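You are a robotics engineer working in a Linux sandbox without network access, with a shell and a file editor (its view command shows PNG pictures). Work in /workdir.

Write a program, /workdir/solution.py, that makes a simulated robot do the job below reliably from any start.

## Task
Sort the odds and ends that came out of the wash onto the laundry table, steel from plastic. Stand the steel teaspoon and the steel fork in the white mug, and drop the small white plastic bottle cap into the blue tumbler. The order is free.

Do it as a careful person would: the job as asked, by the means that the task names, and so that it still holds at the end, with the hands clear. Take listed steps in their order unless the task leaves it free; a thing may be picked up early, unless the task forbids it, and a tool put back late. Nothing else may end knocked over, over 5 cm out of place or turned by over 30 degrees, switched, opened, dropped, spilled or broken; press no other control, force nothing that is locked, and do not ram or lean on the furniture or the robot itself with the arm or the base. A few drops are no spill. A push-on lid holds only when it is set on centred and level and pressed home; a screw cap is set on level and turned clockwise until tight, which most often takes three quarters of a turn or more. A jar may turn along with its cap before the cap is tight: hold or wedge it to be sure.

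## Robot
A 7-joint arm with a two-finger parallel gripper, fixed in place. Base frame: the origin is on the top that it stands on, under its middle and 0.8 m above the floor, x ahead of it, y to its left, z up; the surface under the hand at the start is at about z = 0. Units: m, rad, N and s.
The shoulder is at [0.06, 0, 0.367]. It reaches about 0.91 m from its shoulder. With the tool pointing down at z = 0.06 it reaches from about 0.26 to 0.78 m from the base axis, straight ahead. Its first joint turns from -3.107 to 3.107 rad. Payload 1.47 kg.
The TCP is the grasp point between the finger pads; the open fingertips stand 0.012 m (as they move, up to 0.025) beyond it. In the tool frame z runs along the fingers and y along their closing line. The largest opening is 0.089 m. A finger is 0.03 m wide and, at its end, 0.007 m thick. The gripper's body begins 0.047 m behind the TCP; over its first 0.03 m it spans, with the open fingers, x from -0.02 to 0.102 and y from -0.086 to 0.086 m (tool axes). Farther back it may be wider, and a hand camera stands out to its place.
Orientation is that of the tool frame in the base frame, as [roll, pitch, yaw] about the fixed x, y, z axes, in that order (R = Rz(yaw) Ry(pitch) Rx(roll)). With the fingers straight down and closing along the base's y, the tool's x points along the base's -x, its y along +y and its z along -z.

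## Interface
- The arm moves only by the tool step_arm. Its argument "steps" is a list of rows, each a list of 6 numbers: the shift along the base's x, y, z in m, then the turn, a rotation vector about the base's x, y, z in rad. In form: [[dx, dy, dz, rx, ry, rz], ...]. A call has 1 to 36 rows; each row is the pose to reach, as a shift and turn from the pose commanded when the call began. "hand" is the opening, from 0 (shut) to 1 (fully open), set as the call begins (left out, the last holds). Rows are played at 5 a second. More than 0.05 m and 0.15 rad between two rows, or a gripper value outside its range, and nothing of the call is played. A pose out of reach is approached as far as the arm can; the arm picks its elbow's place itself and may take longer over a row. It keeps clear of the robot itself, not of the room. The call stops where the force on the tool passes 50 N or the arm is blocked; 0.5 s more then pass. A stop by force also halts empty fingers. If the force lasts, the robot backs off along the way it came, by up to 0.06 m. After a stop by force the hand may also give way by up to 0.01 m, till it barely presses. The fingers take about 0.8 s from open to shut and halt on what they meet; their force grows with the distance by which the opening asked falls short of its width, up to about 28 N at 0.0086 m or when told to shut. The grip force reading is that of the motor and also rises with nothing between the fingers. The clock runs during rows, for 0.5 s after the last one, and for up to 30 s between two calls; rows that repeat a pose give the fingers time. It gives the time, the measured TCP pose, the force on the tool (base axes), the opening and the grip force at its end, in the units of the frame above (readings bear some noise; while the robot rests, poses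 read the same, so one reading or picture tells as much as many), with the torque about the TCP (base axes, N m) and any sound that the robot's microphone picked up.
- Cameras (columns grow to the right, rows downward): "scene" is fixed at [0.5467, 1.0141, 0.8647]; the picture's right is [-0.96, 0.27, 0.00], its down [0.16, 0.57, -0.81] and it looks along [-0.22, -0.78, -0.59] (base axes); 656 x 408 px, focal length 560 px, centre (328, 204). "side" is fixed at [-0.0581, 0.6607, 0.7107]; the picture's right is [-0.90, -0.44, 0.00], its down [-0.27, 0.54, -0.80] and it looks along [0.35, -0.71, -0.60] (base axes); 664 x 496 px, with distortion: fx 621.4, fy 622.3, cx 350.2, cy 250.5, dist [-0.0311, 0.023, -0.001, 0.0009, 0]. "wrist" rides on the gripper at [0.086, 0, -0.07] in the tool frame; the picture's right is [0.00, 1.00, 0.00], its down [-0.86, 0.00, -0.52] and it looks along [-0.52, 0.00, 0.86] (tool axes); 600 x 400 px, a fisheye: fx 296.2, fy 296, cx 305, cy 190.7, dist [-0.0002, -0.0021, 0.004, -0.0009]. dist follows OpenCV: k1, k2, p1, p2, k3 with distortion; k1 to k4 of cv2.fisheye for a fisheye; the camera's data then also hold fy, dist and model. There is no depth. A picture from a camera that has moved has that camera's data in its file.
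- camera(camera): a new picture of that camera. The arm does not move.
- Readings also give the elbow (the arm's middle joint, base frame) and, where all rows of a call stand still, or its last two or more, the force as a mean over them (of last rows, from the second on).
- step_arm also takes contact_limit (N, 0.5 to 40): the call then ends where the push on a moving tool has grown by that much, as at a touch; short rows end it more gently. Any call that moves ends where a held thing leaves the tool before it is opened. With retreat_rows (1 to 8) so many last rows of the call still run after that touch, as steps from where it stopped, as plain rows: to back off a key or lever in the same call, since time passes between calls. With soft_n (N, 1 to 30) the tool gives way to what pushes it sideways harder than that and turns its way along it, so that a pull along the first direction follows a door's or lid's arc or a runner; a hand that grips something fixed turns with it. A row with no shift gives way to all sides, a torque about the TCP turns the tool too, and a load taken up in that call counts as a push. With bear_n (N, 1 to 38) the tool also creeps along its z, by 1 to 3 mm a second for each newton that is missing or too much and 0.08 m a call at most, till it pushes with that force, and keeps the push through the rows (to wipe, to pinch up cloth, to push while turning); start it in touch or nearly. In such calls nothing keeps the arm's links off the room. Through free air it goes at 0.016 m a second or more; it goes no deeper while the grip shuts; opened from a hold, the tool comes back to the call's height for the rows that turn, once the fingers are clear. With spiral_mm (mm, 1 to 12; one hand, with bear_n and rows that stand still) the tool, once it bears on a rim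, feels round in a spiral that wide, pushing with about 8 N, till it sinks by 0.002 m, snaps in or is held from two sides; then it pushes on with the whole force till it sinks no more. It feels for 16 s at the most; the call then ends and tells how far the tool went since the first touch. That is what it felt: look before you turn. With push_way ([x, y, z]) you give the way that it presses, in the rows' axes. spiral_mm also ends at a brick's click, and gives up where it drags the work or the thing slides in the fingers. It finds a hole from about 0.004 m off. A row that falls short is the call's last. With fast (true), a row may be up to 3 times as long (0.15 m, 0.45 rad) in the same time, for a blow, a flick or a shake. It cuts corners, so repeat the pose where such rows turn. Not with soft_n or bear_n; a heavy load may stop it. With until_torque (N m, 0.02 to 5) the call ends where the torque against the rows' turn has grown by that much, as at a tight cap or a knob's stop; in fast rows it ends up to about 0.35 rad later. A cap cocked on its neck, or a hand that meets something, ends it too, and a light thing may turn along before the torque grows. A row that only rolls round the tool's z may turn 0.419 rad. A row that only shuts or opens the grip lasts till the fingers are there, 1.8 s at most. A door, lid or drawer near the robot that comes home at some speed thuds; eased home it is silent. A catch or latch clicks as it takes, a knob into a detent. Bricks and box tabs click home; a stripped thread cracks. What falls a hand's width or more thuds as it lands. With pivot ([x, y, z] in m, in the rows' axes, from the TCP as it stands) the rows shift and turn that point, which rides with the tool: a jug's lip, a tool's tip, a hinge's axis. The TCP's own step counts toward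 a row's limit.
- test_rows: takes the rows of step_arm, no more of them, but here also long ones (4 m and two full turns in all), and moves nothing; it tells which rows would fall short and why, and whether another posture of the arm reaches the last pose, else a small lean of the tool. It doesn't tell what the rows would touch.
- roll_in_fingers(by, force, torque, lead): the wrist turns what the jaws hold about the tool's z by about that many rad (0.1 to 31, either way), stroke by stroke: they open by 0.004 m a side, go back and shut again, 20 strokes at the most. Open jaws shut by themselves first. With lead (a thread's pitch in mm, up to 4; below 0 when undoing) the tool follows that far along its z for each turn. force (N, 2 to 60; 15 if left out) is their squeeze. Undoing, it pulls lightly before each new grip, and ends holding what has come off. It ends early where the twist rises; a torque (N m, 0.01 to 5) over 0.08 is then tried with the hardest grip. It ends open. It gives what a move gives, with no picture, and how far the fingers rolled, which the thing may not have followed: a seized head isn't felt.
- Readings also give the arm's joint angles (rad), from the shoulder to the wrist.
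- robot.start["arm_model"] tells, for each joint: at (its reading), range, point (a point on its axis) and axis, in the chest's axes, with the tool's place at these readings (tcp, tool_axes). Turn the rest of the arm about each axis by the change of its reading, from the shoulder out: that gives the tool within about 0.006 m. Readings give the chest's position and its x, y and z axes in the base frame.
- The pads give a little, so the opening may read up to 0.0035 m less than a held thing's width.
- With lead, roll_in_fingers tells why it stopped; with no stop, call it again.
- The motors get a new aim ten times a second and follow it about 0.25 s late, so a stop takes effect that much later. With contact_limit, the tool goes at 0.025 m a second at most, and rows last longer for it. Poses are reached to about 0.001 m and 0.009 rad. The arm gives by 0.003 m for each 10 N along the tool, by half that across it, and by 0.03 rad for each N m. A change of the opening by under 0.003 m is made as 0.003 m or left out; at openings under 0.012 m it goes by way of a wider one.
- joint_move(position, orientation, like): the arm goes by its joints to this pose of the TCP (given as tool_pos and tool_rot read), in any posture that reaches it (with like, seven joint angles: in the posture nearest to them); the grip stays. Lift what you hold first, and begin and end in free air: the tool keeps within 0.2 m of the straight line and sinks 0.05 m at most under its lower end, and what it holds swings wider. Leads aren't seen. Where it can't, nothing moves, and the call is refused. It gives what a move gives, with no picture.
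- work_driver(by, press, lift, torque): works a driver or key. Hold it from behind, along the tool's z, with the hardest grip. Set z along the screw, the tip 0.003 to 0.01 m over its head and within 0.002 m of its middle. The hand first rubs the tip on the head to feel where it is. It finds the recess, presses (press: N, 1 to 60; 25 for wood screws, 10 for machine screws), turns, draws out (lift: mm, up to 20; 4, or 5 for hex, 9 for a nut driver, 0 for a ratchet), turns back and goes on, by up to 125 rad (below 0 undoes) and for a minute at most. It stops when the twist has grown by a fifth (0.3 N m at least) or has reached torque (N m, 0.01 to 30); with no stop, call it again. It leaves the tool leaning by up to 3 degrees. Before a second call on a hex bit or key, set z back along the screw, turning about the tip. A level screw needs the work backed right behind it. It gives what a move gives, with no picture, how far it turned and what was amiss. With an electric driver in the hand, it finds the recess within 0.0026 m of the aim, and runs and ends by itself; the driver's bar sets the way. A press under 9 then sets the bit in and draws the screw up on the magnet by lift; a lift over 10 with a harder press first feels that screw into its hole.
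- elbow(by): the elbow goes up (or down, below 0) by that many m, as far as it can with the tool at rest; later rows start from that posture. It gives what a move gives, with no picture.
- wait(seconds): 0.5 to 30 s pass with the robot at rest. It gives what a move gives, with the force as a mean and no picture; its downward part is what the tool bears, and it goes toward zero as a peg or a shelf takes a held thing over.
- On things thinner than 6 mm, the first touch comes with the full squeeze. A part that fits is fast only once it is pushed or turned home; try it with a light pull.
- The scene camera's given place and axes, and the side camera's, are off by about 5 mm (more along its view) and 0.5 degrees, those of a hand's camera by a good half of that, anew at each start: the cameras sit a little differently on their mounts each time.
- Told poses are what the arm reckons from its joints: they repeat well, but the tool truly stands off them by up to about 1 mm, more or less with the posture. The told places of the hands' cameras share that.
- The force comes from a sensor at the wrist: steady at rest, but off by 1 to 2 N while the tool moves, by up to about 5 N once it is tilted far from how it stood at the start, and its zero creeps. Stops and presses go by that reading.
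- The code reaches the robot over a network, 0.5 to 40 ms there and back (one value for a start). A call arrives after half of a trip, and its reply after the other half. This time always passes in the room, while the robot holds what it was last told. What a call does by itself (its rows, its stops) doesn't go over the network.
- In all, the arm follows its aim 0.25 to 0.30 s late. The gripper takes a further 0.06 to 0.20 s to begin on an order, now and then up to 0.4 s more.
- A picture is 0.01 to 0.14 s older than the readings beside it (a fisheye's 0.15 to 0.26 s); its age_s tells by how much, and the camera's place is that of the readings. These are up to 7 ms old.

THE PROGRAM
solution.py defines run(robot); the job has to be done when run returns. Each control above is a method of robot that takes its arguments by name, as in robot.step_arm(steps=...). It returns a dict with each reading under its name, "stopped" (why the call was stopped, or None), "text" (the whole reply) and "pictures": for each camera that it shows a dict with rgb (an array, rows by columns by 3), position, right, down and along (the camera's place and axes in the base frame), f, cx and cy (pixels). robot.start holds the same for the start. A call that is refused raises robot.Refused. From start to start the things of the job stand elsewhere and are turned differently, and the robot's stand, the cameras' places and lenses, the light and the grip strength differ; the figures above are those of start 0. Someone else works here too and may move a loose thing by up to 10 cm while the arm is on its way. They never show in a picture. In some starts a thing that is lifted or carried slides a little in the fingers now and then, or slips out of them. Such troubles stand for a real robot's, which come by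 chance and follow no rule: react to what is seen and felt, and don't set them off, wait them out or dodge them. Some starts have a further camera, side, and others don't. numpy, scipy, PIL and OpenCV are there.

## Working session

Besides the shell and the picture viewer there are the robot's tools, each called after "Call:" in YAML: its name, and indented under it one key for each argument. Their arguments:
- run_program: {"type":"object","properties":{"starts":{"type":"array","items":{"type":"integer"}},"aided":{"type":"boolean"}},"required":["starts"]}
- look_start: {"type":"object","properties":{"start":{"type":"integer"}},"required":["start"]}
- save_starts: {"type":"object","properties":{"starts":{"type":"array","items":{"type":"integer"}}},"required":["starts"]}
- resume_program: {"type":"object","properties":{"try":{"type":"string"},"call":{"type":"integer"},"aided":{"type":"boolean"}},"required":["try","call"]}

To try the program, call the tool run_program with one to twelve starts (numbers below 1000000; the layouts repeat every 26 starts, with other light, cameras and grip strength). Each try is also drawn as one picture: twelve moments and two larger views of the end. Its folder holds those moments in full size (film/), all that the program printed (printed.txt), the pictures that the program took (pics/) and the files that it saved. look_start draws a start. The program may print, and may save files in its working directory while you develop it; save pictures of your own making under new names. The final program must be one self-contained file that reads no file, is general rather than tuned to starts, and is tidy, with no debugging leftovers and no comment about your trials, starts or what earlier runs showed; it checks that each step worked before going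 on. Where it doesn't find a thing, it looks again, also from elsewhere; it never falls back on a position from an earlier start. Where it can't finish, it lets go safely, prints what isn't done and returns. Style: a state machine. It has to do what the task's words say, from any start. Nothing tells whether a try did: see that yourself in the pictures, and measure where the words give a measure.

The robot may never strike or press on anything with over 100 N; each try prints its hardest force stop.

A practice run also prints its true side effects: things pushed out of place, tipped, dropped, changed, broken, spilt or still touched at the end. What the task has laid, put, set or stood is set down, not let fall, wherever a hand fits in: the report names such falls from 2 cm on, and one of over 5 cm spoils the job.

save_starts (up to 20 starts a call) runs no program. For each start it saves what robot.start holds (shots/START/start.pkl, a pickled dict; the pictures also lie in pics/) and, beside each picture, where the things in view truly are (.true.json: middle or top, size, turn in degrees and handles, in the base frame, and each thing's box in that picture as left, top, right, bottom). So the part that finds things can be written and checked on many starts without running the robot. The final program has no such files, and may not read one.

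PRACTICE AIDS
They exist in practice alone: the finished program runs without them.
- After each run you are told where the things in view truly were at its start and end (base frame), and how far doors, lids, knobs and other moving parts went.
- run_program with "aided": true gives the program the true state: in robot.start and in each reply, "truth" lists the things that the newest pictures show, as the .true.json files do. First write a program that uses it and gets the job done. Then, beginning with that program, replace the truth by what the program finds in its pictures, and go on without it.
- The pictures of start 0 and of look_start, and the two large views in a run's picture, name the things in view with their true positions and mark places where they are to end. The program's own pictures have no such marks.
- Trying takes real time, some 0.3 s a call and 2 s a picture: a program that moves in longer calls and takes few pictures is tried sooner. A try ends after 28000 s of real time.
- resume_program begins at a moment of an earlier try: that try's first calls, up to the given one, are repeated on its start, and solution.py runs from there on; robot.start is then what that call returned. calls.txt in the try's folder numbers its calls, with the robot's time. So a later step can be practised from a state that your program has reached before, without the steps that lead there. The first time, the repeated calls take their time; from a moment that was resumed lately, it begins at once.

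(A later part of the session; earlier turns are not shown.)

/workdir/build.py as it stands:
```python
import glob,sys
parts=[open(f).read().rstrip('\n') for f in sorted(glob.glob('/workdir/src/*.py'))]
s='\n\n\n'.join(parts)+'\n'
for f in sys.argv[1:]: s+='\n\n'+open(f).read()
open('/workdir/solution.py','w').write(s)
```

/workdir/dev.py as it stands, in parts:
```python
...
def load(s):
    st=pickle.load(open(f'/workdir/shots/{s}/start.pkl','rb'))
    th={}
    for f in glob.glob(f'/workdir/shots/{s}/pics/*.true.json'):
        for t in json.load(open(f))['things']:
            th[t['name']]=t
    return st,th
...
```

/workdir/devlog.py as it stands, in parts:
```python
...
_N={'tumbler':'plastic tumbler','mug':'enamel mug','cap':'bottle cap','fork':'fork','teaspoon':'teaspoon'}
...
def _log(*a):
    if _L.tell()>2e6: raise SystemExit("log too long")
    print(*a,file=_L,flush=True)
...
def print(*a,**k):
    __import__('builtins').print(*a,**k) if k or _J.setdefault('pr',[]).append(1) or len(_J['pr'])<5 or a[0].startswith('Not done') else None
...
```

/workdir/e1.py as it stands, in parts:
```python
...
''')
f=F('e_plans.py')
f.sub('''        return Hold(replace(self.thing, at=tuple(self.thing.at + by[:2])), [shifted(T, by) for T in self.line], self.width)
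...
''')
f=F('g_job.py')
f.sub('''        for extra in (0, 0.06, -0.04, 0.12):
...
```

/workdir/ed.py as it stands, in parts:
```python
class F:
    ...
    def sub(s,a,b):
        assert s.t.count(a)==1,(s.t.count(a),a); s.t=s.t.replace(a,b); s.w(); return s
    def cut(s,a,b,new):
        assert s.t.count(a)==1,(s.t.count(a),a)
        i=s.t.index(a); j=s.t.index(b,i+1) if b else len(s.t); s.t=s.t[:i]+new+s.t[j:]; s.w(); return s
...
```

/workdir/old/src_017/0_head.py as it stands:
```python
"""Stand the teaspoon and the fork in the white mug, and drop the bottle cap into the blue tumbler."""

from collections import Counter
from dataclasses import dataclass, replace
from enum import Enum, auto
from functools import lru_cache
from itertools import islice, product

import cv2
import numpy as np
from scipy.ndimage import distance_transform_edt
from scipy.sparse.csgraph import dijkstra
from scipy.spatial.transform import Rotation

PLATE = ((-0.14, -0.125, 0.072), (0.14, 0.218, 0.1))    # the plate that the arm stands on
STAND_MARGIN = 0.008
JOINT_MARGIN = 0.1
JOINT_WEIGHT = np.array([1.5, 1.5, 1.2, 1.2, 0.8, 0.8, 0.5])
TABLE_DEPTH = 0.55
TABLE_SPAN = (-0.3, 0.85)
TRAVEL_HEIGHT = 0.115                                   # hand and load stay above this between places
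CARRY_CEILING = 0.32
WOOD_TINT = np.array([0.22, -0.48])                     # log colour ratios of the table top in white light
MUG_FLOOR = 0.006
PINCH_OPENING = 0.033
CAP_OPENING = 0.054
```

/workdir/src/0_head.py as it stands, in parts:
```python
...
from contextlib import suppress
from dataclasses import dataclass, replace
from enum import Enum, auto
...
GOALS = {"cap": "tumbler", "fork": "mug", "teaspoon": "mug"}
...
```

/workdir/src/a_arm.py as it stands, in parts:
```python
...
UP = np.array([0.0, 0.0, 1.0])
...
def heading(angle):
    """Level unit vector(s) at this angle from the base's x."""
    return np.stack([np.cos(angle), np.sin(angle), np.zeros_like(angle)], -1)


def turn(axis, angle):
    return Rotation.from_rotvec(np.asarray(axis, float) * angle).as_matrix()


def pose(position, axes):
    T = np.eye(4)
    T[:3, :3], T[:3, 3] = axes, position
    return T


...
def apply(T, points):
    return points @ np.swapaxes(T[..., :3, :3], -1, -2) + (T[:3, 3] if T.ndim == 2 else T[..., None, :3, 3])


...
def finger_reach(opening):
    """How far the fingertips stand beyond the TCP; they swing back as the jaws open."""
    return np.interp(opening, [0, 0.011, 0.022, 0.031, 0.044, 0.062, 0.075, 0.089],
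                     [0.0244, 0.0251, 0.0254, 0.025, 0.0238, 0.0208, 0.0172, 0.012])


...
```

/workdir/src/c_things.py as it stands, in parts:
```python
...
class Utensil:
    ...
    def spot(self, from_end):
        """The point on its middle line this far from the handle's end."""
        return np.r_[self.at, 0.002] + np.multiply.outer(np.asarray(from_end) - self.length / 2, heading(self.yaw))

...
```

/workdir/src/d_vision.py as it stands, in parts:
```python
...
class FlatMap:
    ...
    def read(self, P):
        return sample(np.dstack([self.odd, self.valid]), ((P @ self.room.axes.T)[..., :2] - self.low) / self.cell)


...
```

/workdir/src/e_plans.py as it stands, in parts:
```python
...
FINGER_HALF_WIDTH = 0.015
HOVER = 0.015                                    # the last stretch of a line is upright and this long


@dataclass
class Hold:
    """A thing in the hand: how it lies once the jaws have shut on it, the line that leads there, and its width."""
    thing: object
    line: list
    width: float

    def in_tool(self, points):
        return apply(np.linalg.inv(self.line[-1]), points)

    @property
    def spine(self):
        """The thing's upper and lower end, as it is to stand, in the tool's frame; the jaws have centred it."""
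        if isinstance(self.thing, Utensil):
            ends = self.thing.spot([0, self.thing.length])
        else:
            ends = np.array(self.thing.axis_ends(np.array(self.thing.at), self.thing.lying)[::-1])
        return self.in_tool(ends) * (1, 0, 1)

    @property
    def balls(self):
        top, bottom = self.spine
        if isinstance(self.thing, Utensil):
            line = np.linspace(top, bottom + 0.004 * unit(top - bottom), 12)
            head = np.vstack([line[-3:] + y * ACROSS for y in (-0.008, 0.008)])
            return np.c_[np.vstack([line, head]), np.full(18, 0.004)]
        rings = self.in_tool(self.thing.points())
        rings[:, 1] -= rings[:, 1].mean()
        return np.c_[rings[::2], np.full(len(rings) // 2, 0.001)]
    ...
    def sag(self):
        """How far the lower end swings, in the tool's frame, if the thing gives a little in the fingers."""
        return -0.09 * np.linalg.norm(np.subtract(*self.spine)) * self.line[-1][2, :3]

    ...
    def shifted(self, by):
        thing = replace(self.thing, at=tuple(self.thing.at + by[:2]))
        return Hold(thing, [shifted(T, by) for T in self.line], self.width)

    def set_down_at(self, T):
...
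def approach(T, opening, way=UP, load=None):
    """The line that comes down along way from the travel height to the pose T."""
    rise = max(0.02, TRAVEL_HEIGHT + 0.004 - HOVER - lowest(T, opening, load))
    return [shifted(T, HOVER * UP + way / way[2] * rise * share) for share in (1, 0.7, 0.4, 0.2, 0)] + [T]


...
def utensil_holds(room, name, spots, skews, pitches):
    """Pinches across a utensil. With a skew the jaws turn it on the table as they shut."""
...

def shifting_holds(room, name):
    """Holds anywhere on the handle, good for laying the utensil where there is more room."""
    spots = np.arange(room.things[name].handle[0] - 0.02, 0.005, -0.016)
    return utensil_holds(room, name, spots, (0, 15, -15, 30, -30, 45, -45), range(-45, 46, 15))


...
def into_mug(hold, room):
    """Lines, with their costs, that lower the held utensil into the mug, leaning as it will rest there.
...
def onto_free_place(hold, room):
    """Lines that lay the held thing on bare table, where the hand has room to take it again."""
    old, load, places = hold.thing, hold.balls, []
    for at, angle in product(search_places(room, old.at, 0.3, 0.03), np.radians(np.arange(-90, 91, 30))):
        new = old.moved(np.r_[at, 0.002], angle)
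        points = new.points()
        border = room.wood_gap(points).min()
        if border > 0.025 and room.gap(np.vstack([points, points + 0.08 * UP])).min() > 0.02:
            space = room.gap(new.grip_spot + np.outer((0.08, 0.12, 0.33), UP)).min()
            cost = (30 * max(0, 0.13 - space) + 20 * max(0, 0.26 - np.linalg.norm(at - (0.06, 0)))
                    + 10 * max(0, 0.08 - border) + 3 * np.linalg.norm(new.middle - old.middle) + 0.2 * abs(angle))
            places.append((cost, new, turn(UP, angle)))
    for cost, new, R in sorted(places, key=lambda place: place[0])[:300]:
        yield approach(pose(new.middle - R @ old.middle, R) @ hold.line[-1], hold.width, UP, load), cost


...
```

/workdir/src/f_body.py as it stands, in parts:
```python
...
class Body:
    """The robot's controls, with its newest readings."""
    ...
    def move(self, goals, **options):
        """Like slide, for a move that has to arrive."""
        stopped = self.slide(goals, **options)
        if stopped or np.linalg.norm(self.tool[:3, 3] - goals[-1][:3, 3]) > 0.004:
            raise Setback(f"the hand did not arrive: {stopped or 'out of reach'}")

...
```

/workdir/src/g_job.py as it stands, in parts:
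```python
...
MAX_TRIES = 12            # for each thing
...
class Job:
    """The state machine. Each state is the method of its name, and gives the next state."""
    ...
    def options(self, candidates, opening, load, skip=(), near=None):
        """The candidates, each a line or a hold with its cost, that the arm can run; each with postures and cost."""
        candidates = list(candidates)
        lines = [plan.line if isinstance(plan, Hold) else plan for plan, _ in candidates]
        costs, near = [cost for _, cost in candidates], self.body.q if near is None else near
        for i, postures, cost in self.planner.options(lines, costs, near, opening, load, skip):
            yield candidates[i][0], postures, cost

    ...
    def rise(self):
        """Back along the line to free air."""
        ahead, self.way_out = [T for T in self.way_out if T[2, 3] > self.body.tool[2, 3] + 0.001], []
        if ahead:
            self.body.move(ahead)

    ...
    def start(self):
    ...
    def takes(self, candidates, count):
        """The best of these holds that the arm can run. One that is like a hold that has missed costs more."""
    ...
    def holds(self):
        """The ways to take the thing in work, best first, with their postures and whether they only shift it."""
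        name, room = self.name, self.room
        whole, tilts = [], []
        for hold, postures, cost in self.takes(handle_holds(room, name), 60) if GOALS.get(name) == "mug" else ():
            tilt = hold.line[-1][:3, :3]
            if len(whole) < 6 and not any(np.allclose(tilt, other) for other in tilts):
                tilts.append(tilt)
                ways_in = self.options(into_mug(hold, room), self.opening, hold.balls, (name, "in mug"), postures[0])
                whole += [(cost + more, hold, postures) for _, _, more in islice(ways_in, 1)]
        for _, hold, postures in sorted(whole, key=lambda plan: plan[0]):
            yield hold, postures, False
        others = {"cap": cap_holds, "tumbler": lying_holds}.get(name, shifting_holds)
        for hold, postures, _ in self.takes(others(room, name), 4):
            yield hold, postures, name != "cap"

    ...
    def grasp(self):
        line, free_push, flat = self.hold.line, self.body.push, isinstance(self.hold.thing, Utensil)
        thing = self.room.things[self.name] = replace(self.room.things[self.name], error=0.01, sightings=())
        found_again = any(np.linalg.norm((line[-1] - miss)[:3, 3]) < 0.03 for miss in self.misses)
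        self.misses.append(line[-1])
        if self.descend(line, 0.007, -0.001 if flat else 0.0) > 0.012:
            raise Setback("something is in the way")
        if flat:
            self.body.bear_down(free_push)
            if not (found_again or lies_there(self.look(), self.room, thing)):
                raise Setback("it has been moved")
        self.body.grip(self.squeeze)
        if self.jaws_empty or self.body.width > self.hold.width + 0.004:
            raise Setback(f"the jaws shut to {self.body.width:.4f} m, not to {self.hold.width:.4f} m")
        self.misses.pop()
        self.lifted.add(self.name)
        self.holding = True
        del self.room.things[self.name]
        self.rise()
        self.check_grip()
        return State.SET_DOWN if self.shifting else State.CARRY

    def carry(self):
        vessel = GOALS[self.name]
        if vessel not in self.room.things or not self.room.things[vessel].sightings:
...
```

View /workdir/runs/043_start2017/film.png

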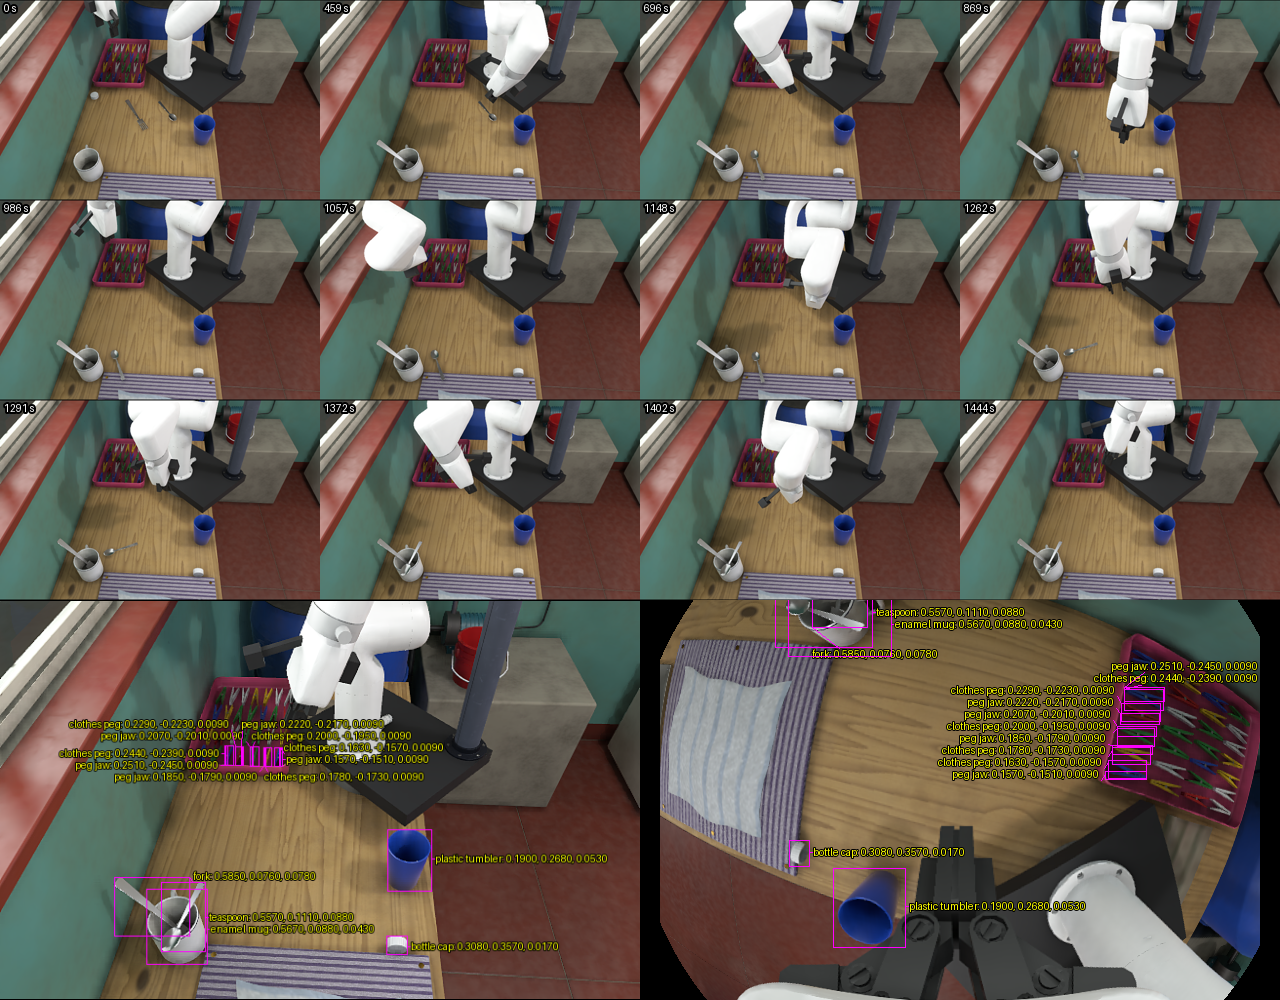

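```bash
cd /workdir
cat t16.py probe2.py lib.py; grep -h -B6 'LEFT' runs/043_start2014/log.txt | head -8 | cut -c1-200;  grep -h -B7 'LEFT' runs/043_start2017/log.txt | head -9 | cut -c1-200; cat runs/043_start2017/calls.txt | sed -n 30,36p | cut -c1-300
```

```text
from lib import *
import time,sys
from multiprocessing import Pool
def setup(l):
    st,_=load(l); arm=Arm(st); b=rballs(arm,st['joint angles'],0.089)
    V={n:View(p,b) for n,p in st['pictures'].items()}; room=Room(*find_wall(V.values())[:2])
    for v in V.values(): v.balance(room)
    room.tray=np.array([(-0.35,room.wall-0.252,-1),(0.012,room.wall,0.039)]); room.things=layout(l)
    if 'mug' not in room.things: room.things['mug']=find_round(V['side'],room,SHAPES['mug'])
    room.things['tumbler']=replace(room.things['tumbler'],lying=None); room.things.pop('cap',0)
    room.add_wood(lambda P:(P@room.axes[0])<0.43)
    job=Job.__new__(Job); job.room=room; job.planner=Planner(arm,room); job.holding=False; job.tries=Counter(); job.misses=[]
    job.body=type('B',(),dict(q=np.array([room.angle+0.9,0,0,2.3,0,0.8,0])))
    return job
def hd(h):
    T=h.line[-1]; a=heading(h.thing.yaw); return f'{np.degrees(np.arcsin(T[:3,2]@a)):.0f}{"B" if T[:3,0]@a>0 else "A"}'
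def one(a):
    l,order=a; job=setup(l); room=job.room; out=f'{l:2d} {order[0][0]}:'; t0=time.time()
    for name in order:
        job.name=name
        for k in range(3):
            job.tries[name]+=1
            o=next(job.holds(),None)
            if o is None: out+=f' {name[0]} NONE'; break
            h,p,sh=o; th=room.things.pop(name)
            if sh:
                o=next(job.options(onto_free_place(h,room),job.opening,h.balls,(),p[0]),None)
                if o is None: out+=' NOPLACE'; break
                room.things[name]=h.set_down_at(o[0][-1]); out+=' shift'; continue
            L,p2,c=next(job.options(into_mug(h,room),job.opening,h.balls,('in mug',),p[0]))
            top,bot=apply(L[-1],h.spine); d=unit(top-bot); ah=unit(d*(1,1,0)); mug=room.things['mug']
            S=np.linspace(0,1,17); P=np.array([apply(shifted(L[-1],(L[1]-L[-1])[:3,3]*s),h.shank) for s in S])
            cl=[o.gap(P).min(-1) for o in room.in_mug]
            cl=[f'{g[4:,0].min()*1000:.0f} touch at {(S*79)[g[:,0]<0.002].max(initial=0):.0f}/{(S*79)[g[:,1]<0.002].max(initial=0):.0f}' for g in cl]
            ent=(apply(L[1],h.spine)[1][:2]-mug.at)@ah[:2]
            out+=f' | {name[0]} {hd(h):4s} way {np.degrees(np.arctan2(d[1],d[0])-room.angle+np.pi)%360-180:4.0f} lean {np.degrees(np.arccos(d[2])):.0f} ent {ent*1000:3.0f} c={c:.1f} dq={np.linalg.norm(p2[0]-p[0]):.1f}'+''.join(f' clear {x}' for x in cl)
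            off=bot[:2]-mug.at; side=off-(off@ah[:2])*ah[:2]; foot=np.r_[mug.at+side-ah[:2]*0.024,MUG_FLOOR]
            room.standing[name]=Standing(foot,foot+SHAPES[name].length*(UP*np.cos(0.62)+ah*np.sin(0.62))).shifted(-mug.grip_spot)
            break
    return out+f' [{time.time()-t0:.0f}s]'
if __name__=='__main__':
    order={'f':('fork','teaspoon'),'t':('teaspoon','fork')}[sys.argv[1]]
    with Pool(2) as p:
        for r in p.imap(one,[(l,order) for l in (list(map(int,sys.argv[2:])) or range(26))]): print(r,flush=True)
def run(robot):
    job=Job(robot); job.placed=set(LIFTED); job.start_pictures={}
    for c in ('scene','side','wrist'):
        try: job.start_pictures[c]=job.body.picture(c)
        except Setback: pass
    job.run()
LIFTED=('cap','fork')
MAX_TRIES=4
import glob as _g
for _f in sorted(_g.glob('/workdir/src/*.py')): exec(compile(open(_f).read(),_f,'exec'))
from dev import load,starts,save,tile,pic
np.set_printoptions(precision=3,suppress=True,linewidth=200)
NAMES={'tumbler':'plastic tumbler','mug':'enamel mug','cap':'bottle cap','fork':'fork','teaspoon':'teaspoon'}
def rballs(arm,q,op):
    F=arm.frames(q); hb=hand_balls(op)
    return np.vstack([np.c_[arm.link_balls(F)[0],LINK_BALLS[:,4]],np.c_[apply(F[0,6]@arm.tool,hb[:,:3]),hb[:,3]]])
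def layout(l):
    T={}
    for s in starts():
        if s%26==l: T.update(load(s)[1])
    out={}
    for n,t in NAMES.items():
        if t in T:
            c=T[t]['centre']; yaw=np.radians(T[t]['yaw'])
            if n=='mug': c=np.array(c)-0.0147*heading(yaw); out[n]=replace(SHAPES[n],at=tuple(c[:2]),ears=(yaw-0.26,yaw,yaw+0.26))
            elif n in('fork','teaspoon'): out[n]=replace(SHAPES[n],at=tuple(c[:2]),yaw=yaw)
            else: out[n]=replace(SHAPES[n],at=tuple(c[:2]),lying=(np.radians(94) if c[2]<0.05 and n=='tumbler' else None))
    if 'mug' not in out and 'mug' in T:
        yaw=np.radians(T['mug']['yaw']); out['mug']=replace(SHAPES['mug'],at=tuple(T['mug']['top'][:2]),ears=(yaw-0.26,yaw,yaw+0.26))
    return out
import pickle
def look(fn):
    d=pickle.load(open(fn,'rb')); r=d['room']; room=Room(r['angle'],r['wall']); room.tray=None if r['tray'] is None else np.array(r['tray'])
    room.things={n:replace(SHAPES[n],**{k:v for k,v in t.items() if hasattr(SHAPES[n],k)}) for n,t in r['things'].items()}
    v=View(d['picture'],d['balls'])
    if 'offset' in d:
        room.standing={n:Standing(*x) for n,x in r['standing'].items()}; room.wood=r['wood']; room.wood_depth=r['wood_depth']
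        if v.fisheye: v.remount(d['offset'])
    return v.balance(room),room,d
def looks(run): return sorted(_g.glob(f'/workdir/runs/{run}*/look_*.pkl'))
  20 camera wrist cl= t=32.3 p=[ 0.1809 -0.24    0.1433] f=[ 0.3 -0.3  0. ] m=[ 0.04  0.05 -0.01] w=0.0539 g=0.1   
   OBS tumb 1.00 e=3 d=1.2 | *mug 0.97 e=2 d=1.2 ears2 | *cap 1.00 e=3 d=0.5 | fork 0.89 e=4 d=0.5 dy=0 | *teas 0.91 e=3 d=0.3 dy=-1 0.8s [ 0.2 -1.6  2.8  2.9  0.4 -0.6] wall 0.446 -90.0 tray 0.012 0.
STATE grasp cap [79s]
  21 step_arm  cl=3.5 t=38.2 p=[ 0.179  -0.2409  0.0374] f=[0.3 0.1 0. ] m=[-0.03  0.05  0.  ] w=0.0539 g=0.2   
  22 step_arm  cl=2.5 t=39.7 p=[ 0.1798 -0.2397  0.0293] f=[ 0.1 -0.3  0.1] m=[0.05 0.01 0.  ] w=0.0539 g=0.0   
  23 step_arm 0.31460674157303375 cl= t=41.6 p=[ 0.1799 -0.2397  0.0307] f=[ 0.  -0.2 -0.2] m=[0.01 0.   0.  ] w=0.0343 g=16.5   
  24 step_arm  cl= t=44.0 p=[ 0.1794 -0.24    0.1429] f=[ 0.3 -0.1 -0.2] m=[0.01 0.06 0.01] w=0.0276 g=0.1  LEFT  off=[-48.4  13.5 104.8] SLID
--
  29 step_arm 0.31460674157303375 cl= t=51.0 p=[ 0.3725 -0.2021  0.0312] f=[ 0.5 -0.2 -0.2] m=[ 0.01  0.03 -0.02] w=0.0339 g=16.2   
  30 step_arm  cl= t=53.6 p=[ 0.373  -0.2008  0.1448] f=[ 0.6 -0.2 -0.7] m=[ 0.01  0.04 -0.02] w=0.0339 g=15.4    off=[-0.2 -0.8 -0.9]
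STATE carry cap [109s]
   ROUTE careful 2 dq=2.2 0.1s
  31 joint_move  cl= t=55.0 p=[ 0.4018 -0.1474  0.1551] f=[ 0.7 -0.2 -0.1] m=[ 0.03  0.08 -0.01] w=0.0339 g=15.6 dq=0.09   off=[ 0.4  0.  -0.8]
  32 joint_move  cl= t=57.0 p=[0.4364 0.0684 0.169 ] f=[ 0.3 -0.5 -0.1] m=[0.05 0.02 0.01] w=0.0339 g=15.3 dq=0.03   off=[ 1.  -0.  -1.3]
  33 joint_move  cl= t=58.3 p=[0.3285 0.2297 0.1771] f=[ 0.2 -0.1 -0.3] m=[0.02 0.02 0.01] w=0.0339 g=15.7 dq=0.02   off=[ 0.8 -0.1 -0.4]
  34 joint_move  cl= t=59.3 p=[0.2915 0.253  0.1782] f=[-1.4  1.5 -0.2] m=[-0.08 -0.12 -0.03] w=0.0275 g=0.0 dq=0.36 LEFT  off=[-63.3 -10.4 151.3] SLID heard: thud
--
30 53.6 s step_arm
31 55.0 s joint_move
32 57.0 s joint_move
33 58.3 s joint_move
34 59.3 s joint_move
35 61.9 s joint_move
36 63.4 s joint_move
```

```bash
cd /workdir; python - <<'E'
import pickle,json,glob
d=pickle.load(open('shots/0/start.pkl','rb'))
print(d.keys())
f=sorted(glob.glob('shots/0/pics/*.true.json'))[0]
for t in json.load(open(f)) if isinstance(json.load(open(f)),list) else json.load(open(f)).get('things',[]):
    if t['name'] in('fork','teaspoon','bottle cap'): print(t)
E
```

```text
dict_keys(['stopped', 'text', 'time', 'tool_pos', 'tool_rot', 'contact_force', 'moment', 'grip_width', 'grasp_force', 'joint angles', 'elbow', 'chest position', 'chest axes', 'pictures', 'arm_model'])
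{'name': 'teaspoon', 'centre': [0.202, 0.006, 0.002], 'size': [0.13, 0.025, 0.005], 'yaw': 31.0, 'tilt': 0, 'foot_top_z': [0.0, 0.005], 'handles': [[0.18, -0.008, 0.002]], 'box': [333, 223, 371, 248]}
{'name': 'fork', 'centre': [0.26, 0.148, 0.002], 'size': [0.185, 0.024, 0.004], 'yaw': -70.0, 'tilt': 0, 'foot_top_z': [0.0, 0.004], 'handles': [[0.247, 0.182, 0.002]], 'box': [319, 254, 376, 305]}
{'name': 'bottle cap', 'centre': [0.38, -0.122, 0.008], 'size': [0.034, 0.034, 0.016], 'yaw': 15.0, 'tilt': 0, 'foot_top_z': [0.0, 0.016], 'box': [264, 208, 278, 221]}
```

```bash
cd /workdir; rm -rf old/src_043; cp -r src old/src_043; cat ed.py; cat > p1.py <<'E'
from ed import F
f=F('e_plans.py')
f.sub('''HOVER = 0.015                                    # the last stretch of a line is upright and this long
''','''HOVER = 0.015                                    # the last stretch of a line is upright and this long
SEAT_ANGLE = np.radians(16)                      # how far a pinched handle is levered in between the pads
''')
f.sub('''    width: float

    def in_tool(self, points):
        return apply(np.linalg.inv(self.line[-1]), points)
''','''    width: float
    onward: list = ()         # the poses that seat it deeper and lift it; without them the hand goes back along line
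    seated: np.ndarray = field(default_factory=lambda: np.eye(4))      # how the tool turns against it in those

    @property
    def course(self):
        return [*self.line, *self.onward]

    @property
    def grasp(self):
        """The tool's pose that would put it back as it lay."""
        return self.line[-1] @ self.seated

    def in_tool(self, points):
        return apply(np.linalg.inv(self.grasp), points)
''')
f.sub("* self.line[-1][2, :3]","* self.grasp[2, :3]")
f.sub('''        return Hold(thing, [shifted(T, by) for T in self.line], self.width)
''','''        line, onward = ([shifted(T, by) for T in poses] for poses in (self.line, self.onward))
        return replace(self, thing=thing, line=line, onward=onward)
''')
f.sub('''def shifting_holds(room, name):''','''def seated_holds(room, name):
    """Upright pinches at the handle's end that are then made deeper.

    On the table the pads catch only the handle's thin edges. So the hand raises that end and leans toward the head,
    which rests on the table and levers the handle in between the pads."""
    def about(point, angle):
        R = turn(heading(utensil.yaw + np.pi / 2), angle)
        return pose(point - R @ point, R)

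    utensil = room.things[name]
    raised = about(utensil.spot(utensil.length) * (1, 1, 0), 0.018 / utensil.length)
    for hold, cost in utensil_holds(room, name, (0.012, 0.018, 0.006), (0,), (0,)):
        T = hold.line[-1]
        corner = apply(T, finger_reach(hold.width) * UP) - FINGER_HALF_WIDTH * heading(utensil.yaw)
        half, whole = (about(corner, SEAT_ANGLE * share) @ T for share in (0.5, 1))
        hold = replace(hold, seated=np.linalg.inv(T) @ whole)
        way_out = approach(raised @ whole, hold.width, (hold.line[0] - hold.line[-2])[:3, 3], hold.balls)[-2::-2]
        yield replace(hold, onward=[raised @ T, raised @ half, raised @ whole] + way_out), cost


def shifting_holds(room, name):''')
f.sub("@ hold.line[-1], hold.width, UP, load), cost","@ hold.grasp, hold.width, UP, load), cost")
F('0_head.py').sub("from dataclasses import dataclass, replace","from dataclasses import dataclass, field, replace")
g=F('g_job.py')
g.sub("plan.line if isinstance(plan, Hold)","plan.course if isinstance(plan, Hold)")
g.cut("        whole, tilts = [], []\n","        others = {","""        for kind in (seated_holds, handle_holds) if GOALS.get(name) == "mug" else ():
            whole, tilts = [], []
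            for hold, postures, cost in self.takes(kind(room, name), 60):
                tilt = hold.line[-1][:3, :3]
                if len(whole) < 6 and not any(np.allclose(tilt, other) for other in tilts):
                    tilts.append(tilt)
                    ways = self.options(into_mug(hold, room), self.opening, hold.balls, (name, "in mug"), postures[-1])
                    whole += [(cost + more, hold, postures) for _, _, more in islice(ways, 1)]
            for _, hold, postures in sorted(whole, key=lambda plan: plan[0]):
                yield hold, postures, False
""")
E
python p1.py; sed -n '/def holds(self)/,/def approach/p' src/g_job.py
```

```text
class F:
    def __init__(s,p): s.p='/workdir/src/'+p; s.t=open(s.p).read()
    def sub(s,a,b):
        assert s.t.count(a)==1,(s.t.count(a),a); s.t=s.t.replace(a,b); s.w(); return s
    def cut(s,a,b,new):
        assert s.t.count(a)==1,(s.t.count(a),a)
        i=s.t.index(a); j=s.t.index(b,i+1) if b else len(s.t); s.t=s.t[:i]+new+s.t[j:]; s.w(); return s
    def w(s): open(s.p,'w').write(s.t)
    def holds(self):
        """The ways to take the thing in work, best first, with their postures and whether they only shift it."""
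        name, room = self.name, self.room
        for kind in (seated_holds, handle_holds) if GOALS.get(name) == "mug" else ():
            whole, tilts = [], []
            for hold, postures, cost in self.takes(kind(room, name), 60):
                tilt = hold.line[-1][:3, :3]
                if len(whole) < 6 and not any(np.allclose(tilt, other) for other in tilts):
                    tilts.append(tilt)
                    ways = self.options(into_mug(hold, room), self.opening, hold.balls, (name, "in mug"), postures[-1])
                    whole += [(cost + more, hold, postures) for _, _, more in islice(ways, 1)]
            for _, hold, postures in sorted(whole, key=lambda plan: plan[0]):
                yield hold, postures, False
        others = {"cap": cap_holds, "tumbler": lying_holds}.get(name, shifting_holds)
        for hold, postures, _ in self.takes(others(room, name), 4):
            yield hold, postures, name != "cap"

    def approach(self):
```

```bash
cd /workdir; python - <<'E'
s=open('t16.py').read()
s=s.replace("""{"B" if T[:3,0]@a>0 else "A"}'""","""{"B" if T[:3,0]@a>0 else "A"}'+('s' if len(h.onward) else '')""")
s=s.replace("('in mug',),p[0]))","('in mug',),p[-1]))").replace("p2[0]-p[0]","p2[0]-p[-1]")
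open('t16.py','w').write(s)
E
time OMP_NUM_THREADS=1 python t16.py f
```

```text
 0 f: | f 0A   way   45 lean 28 ent -21 c=0.7 dq=1.5 shift | t 0Bs  way  -15 lean 20 ent -21 c=2.6 dq=1.6 clear 4 touch at 10/44 [8s]
 1 f: | f 30A  way   15 lean 10 ent -21 c=1.1 dq=1.7 | t 0As  way  -15 lean 20 ent -21 c=3.0 dq=2.0 clear 4 touch at 15/35 [4s]
 2 f: | f 30A  way  -15 lean 28 ent -21 c=0.8 dq=2.0 | t 0B   way  -45 lean 10 ent -21 c=2.5 dq=3.8 clear 4 touch at 15/35 [11s]
 3 f: | f 0As  way  -60 lean 20 ent -21 c=1.3 dq=3.8 | t 0B   way  -30 lean 20 ent -21 c=2.4 dq=2.1 clear 4 touch at 15/35 [5s]
 4 f: shift | f 0As  way   60 lean 28 ent -20 c=1.1 dq=2.7 | t -10B way   30 lean 20 ent -20 c=2.5 dq=1.8 clear 2 touch at 15/40 [7s]
 5 f: | f 0As  way   60 lean 28 ent -21 c=1.3 dq=3.5 | t -10B way   60 lean 20 ent -21 c=2.3 dq=1.9 clear 7 touch at 10/30 [4s]
 6 f: | f 0A   way    0 lean 20 ent -21 c=0.8 dq=1.7 | t 0As  way   75 lean 20 ent -20 c=3.5 dq=2.8 clear 2 touch at 15/49 [5s]
 7 f: shift | f 0As  way   75 lean 28 ent -21 c=1.1 dq=2.4 shift | t 0As  way  -15 lean 10 ent -21 c=3.3 dq=4.7 clear 4 touch at 0/49 [8s]
 8 f: | f 10B  way   74 lean 28 ent -21 c=0.9 dq=1.9 | t 0Bs  way   -0 lean 20 ent -20 c=3.1 dq=3.1 clear 2 touch at 15/49 [6s]
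 9 f: | f 10A  way   30 lean 20 ent -21 c=0.7 dq=1.3 | t 20A  way   60 lean 20 ent -21 c=1.9 dq=1.8 clear 4 touch at 15/35 [11s]
10 f: | f 0As  way  -60 lean 28 ent -21 c=0.7 dq=1.7 shift | t 0Bs  way  -60 lean 20 ent -21 c=3.1 dq=3.6 clear 7 touch at 10/30 [5s]
11 f: | f 30A  way  105 lean 28 ent -21 c=0.9 dq=1.9 shift | t 10A  way   75 lean 20 ent -21 c=2.5 dq=2.1 clear 4 touch at 15/35 [13s]
12 f: | f 0As  way  -31 lean 28 ent -21 c=1.3 dq=3.1 shift | t 0As  way  -91 lean 10 ent -21 c=3.3 dq=4.0 clear 4 touch at 10/40 [5s]
13 f: | f 0A   way   45 lean 28 ent -21 c=0.5 dq=0.8 | t -10B way   15 lean 20 ent -21 c=2.4 dq=2.3 clear 4 touch at 15/35 [7s]
14 f: | f 0B   way   30 lean 28 ent -21 c=0.8 dq=1.3 | t 20A  way   60 lean 20 ent -21 c=2.2 dq=1.2 clear 4 touch at 15/35 [12s]
15 f: | f 0As  way   15 lean 28 ent -21 c=0.7 dq=1.7 shift | t 0Bs  way  -15 lean 20 ent -21 c=2.5 dq=1.5 clear 4 touch at 15/35 [6s]
16 f: | f -10A way   30 lean 28 ent -21 c=0.9 dq=1.9 | t 0A   way  -30 lean 10 ent -21 c=2.5 dq=3.6 clear 4 touch at 10/40 [11s]
17 f: | f 0A   way   45 lean 20 ent -21 c=0.7 dq=1.2 shift | t 0Bs  way   75 lean 20 ent -21 c=2.6 dq=1.8 clear 4 touch at 15/35 [8s]
18 f: | f -10B way  -45 lean 20 ent -21 c=1.4 dq=4.1 | t 0As  way  -45 lean 20 ent -21 c=2.4 dq=1.2 clear 7 touch at 10/30 [4s]
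19 f: | f 0As  way   46 lean 28 ent -21 c=0.6 dq=1.3 | t 0A   way   46 lean 20 ent -21 c=2.0 dq=1.3 clear 7 touch at 10/30 [8s]
20 f: | f 0As  way   30 lean 28 ent -21 c=1.0 dq=1.6 | t 10B  way   60 lean 20 ent -21 c=2.6 dq=3.4 clear 4 touch at 15/35 [4s]
21 f: | f 40B  way    0 lean 20 ent -21 c=0.9 dq=2.0 | t 0B   way  -30 lean 20 ent -21 c=2.3 dq=2.8 clear 4 touch at 15/35 [9s]
22 f: | f 10A  way   45 lean 28 ent -21 c=0.5 dq=1.0 | t -10B way  -45 lean 10 ent -21 c=2.5 dq=3.2 clear 4 touch at 0/49 [6s]
23 f: | f 0As  way  -31 lean 10 ent -21 c=1.0 dq=1.8 shift | t 0Bs  way   -1 lean 20 ent -21 c=2.9 dq=3.1 clear 4 touch at 15/35 [5s]
24 f: | f 10B  way  -75 lean 28 ent -21 c=0.9 dq=2.7 | t 20A  way  -45 lean 20 ent -21 c=2.2 dq=2.7 clear 4 touch at 15/35 [10s]
25 f: | f 10B  way  104 lean 20 ent -21 c=1.2 dq=2.5 | t 30A  way   74 lean 20 ent -21 c=2.4 dq=1.7 clear 4 touch at 15/35 [9s]
real	1m46.386s
user	3m22.827s
sys	0m3.707s
```

```bash
cd /workdir; cat > p1.py <<'E'
from ed import F
g=F('g_job.py')
g.sub('''        del self.room.things[self.name]
        self.rise()
''','''        del self.room.things[self.name]
        if self.hold.onward:
            self.way_out = self.hold.shifted((self.body.tool - line[-1])[:3, 3]).onward
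            self.body.move(self.way_out[:3], step=0.008)
            self.way_out = self.way_out[3:]
        self.rise()
''')
E
python p1.py; cat > probe4.py <<'E'
def run(robot):
    _J['truth'].update({n:t for t in robot.start.get('truth',[]) for n,m in _N.items() if t['name']==m})
    job=Job(robot); job.tries['cap']=MAX_TRIES
    job.run()
_mv=Body.move
def _m(self,goals,**k):
    if k.get('step')==0.008:
        for g in goals:
            _mv(self,[g],**k); _log('   NOTE seat',self.reading['contact_force'],self.reading['moment'],_J['truth'].get(_J['job'].name))
    else: _mv(self,goals,**k)
Body.move=_m
E
python build.py devlog.py probe4.py
```

```text
(no output)
```

Call:
run_program:
  starts: [2017,2014]
  aided: true

```text
start 2017: the program ran to its end; ended at 279 s after 187 calls; force stops 0; side effects: none; picture: runs/044_start2017/film.png
truly, at the start (base frame, m): teaspoon middle [0.192, 0.074, 0.002], turned 81.0 degrees; fork middle [0.301, -0.001, 0.002], turned 78.0 degrees; bottle cap middle [0.376, -0.205, 0.008], turned 102.0 degrees; plastic tumbler middle [0.19, 0.268, 0.053], turned 130.0 degrees; clothes peg middle [0.229, -0.223, 0.009], turned -131.0 degrees; peg jaw middle [0.222, -0.217, 0.009], turned to -0.0 degrees (shut 0.0, open 18.0); peg jaw middle [0.207, -0.201, 0.009], turned to -0.0 degrees (shut 0.0, open 18.0); clothes peg middle [0.244, -0.239, 0.009], turned 49.0 degrees; clothes peg middle [0.2, -0.195, 0.009], turned 48.0 degrees; peg jaw middle [0.251, -0.245, 0.009], turned to -0.0 degrees (shut 0.0, open 18.0); peg jaw middle [0.185, -0.179, 0.009], turned to -0.0 degrees (shut 0.0, open 18.0); clothes peg middle [0.266, -0.26, 0.009], turned 42.0 degrees; clothes peg middle [0.178, -0.173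, 0.009], turned 48.0 degrees; peg jaw middle [0.272, -0.267, 0.009], turned to -0.0 degrees (shut 0.0, open 18.0); clothes peg middle [0.163, -0.157, 0.009], turned -132.0 degrees; peg jaw middle [0.288, -0.283, 0.009], turned to -0.0 degrees (shut 0.0, open 18.0)
truly, at the end (base frame, m): teaspoon middle [0.575, 0.101, 0.062], turned 106.0 degrees; fork middle [0.598, 0.087, 0.078], turned 160.0 degrees; bottle cap middle [0.376, -0.205, 0.008], turned 102.0 degrees; plastic tumbler middle [0.19, 0.268, 0.053], turned 130.0 degrees; enamel mug middle [0.567, 0.088, 0.043], turned -117.0 degrees; peg jaw middle [0.157, -0.151, 0.009], turned to -0.0 degrees (shut 0.0, open 18.0); clothes peg middle [0.163, -0.157, 0.009], turned -132.0 degrees; clothes peg middle [0.178, -0.173, 0.009], turned 48.0 degrees; peg jaw middle [0.185, -0.179, 0.009], turned to -0.0 degrees (shut 0.0, open 18.0)
truly, parts that move: peg jaw turns from 0 (shut) to 18 (open) degrees: -0 at the start, -0 to -0 on the way, -0 at the end; peg jaw turns from 0 (shut) to 18 (open) degrees: -0 at the start, -0 to -0 on the way, -0 at the end; peg jaw turns from 0 (shut) to 18 (open) degrees: -0 at the start, -0 to -0 on the way, -0 at the end; peg jaw turns from 0 (shut) to 18 (open) degrees: -0 at the start, -0 to -0 on the way, -0 at the end; peg jaw turns from 0 (shut) to 18 (open) degrees: -0 at the start, -0 to -0 on the way, -0 at the end; peg jaw turns from 0 (shut) to 18 (open) degrees: -0 at the start, -0 to -0 on the way, -0 at the end; peg jaw turns from 0 (shut) to 18 (open) degrees: -0 at the start, -0 to -0 on the way, -0 at the end; laundry window casement turns from 0 (shut) to 70 (open) degrees: 0 at the start, 0 to 0 on the way, 0 at the end
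teaspoon, grasp: the hand did not arrive: stopped in row 3: the held thing left the tool; the commanded pose is now the measured one
Not done: the cap was not seen to be in the tumbler.
The fork is in the mug.
The teaspoon is in the mug.

start 2014: the program ran to its end; ended at 326 s after 203 calls; force stops 1, the hardest at 68 N; side effects: none; picture: runs/044_start2014/film.png
truly, at the start (base frame, m): teaspoon middle [0.101, -0.179, 0.002], turned -99.0 degrees; mug top [0.164, -0.343, 0.004], turned 156.0 degrees; fork middle [0.215, -0.065, 0.002], turned -160.0 degrees; bottle cap middle [0.181, -0.24, 0.008], turned 95.0 degrees; plastic tumbler middle [0.335, -0.229, 0.053], turned 128.0 degrees; enamel mug middle [0.15, -0.337, 0.043], turned 156.0 degrees; laundry window casement middle [0.083, -0.549, 0.692], turned to 0.0 degrees (shut 0.0, open 70.0); peg jaw middle [-0.046, -0.35, 0.009], turned to -0.0 degrees (shut 0.0, open 18.0); clothes peg middle [-0.046, -0.341, 0.009], turned 4.0 degrees; clothes peg middle [-0.046, -0.32, 0.009], turned -176.0 degrees; clothes peg middle [-0.046, -0.372, 0.009], turned -3.0 degrees; peg jaw middle [-0.046, -0.381, 0.009], turned to -0.0 degrees (shut 0.0, open 18.0); peg jaw middle [-0.046, -0.311, 0.009], turned to -0.0 degrees (shut 0.0, open 18.0); peg jaw middle [-0.046, -0.288, 0.009], turned to -0.0 degrees (shut 0.0, open 18.0); peg jaw middle [-0.046, -0.404, 0.009], turned to -0.0 degrees (shut 0.0, open 18.0); clothes peg middle [-0.046, -0.279, 0.009], turned 3.0 degrees
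truly, at the end (base frame, m): teaspoon middle [0.159, -0.341, 0.068], turned 78.0 degrees; mug top [0.164, -0.344, 0.004], turned 156.0 degrees; fork middle [0.187, -0.361, 0.079], turned 158.0 degrees; bottle cap middle [0.181, -0.24, 0.008], turned 95.0 degrees; plastic tumbler middle [0.335, -0.229, 0.053], turned 128.0 degrees; enamel mug middle [0.15, -0.338, 0.043], turned 156.0 degrees
truly, parts that move: laundry window casement turns from 0 (shut) to 70 (open) degrees: 0 at the start, 0 to 0 on the way, 0 at the end; peg jaw turns from 0 (shut) to 18 (open) degrees: -0 at the start, -0 to -0 on the way, -0 at the end; peg jaw turns from 0 (shut) to 18 (open) degrees: -0 at the start, -0 to -0 on the way, -0 at the end; peg jaw turns from 0 (shut) to 18 (open) degrees: -0 at the start, -0 to -0 on the way, -0 at the end; peg jaw turns from 0 (shut) to 18 (open) degrees: -0 at the start, -0 to -0 on the way, -0 at the end; peg jaw turns from 0 (shut) to 18 (open) degrees: -0 at the start, -0 to -0 on the way, -0 at the end; peg jaw turns from 0 (shut) to 18 (open) degrees: -0 at the start, -0 to -0 on the way, -0 at the end; peg jaw turns from 0 (shut) to 18 (open) degrees: -0 at the start, -0 to -0 on the way, -0 at the end
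fork, grasp: the hand did not arrive: stopped in row 5: the held thing left the tool; the commanded pose is now the measured one
teaspoon, grasp: the jaws shut to 0.0000 m, not to 0.0120 m
teaspoon, set_down: it slipped out of the fingers
Not done: the cap was not seen to be in the tumbler.
```

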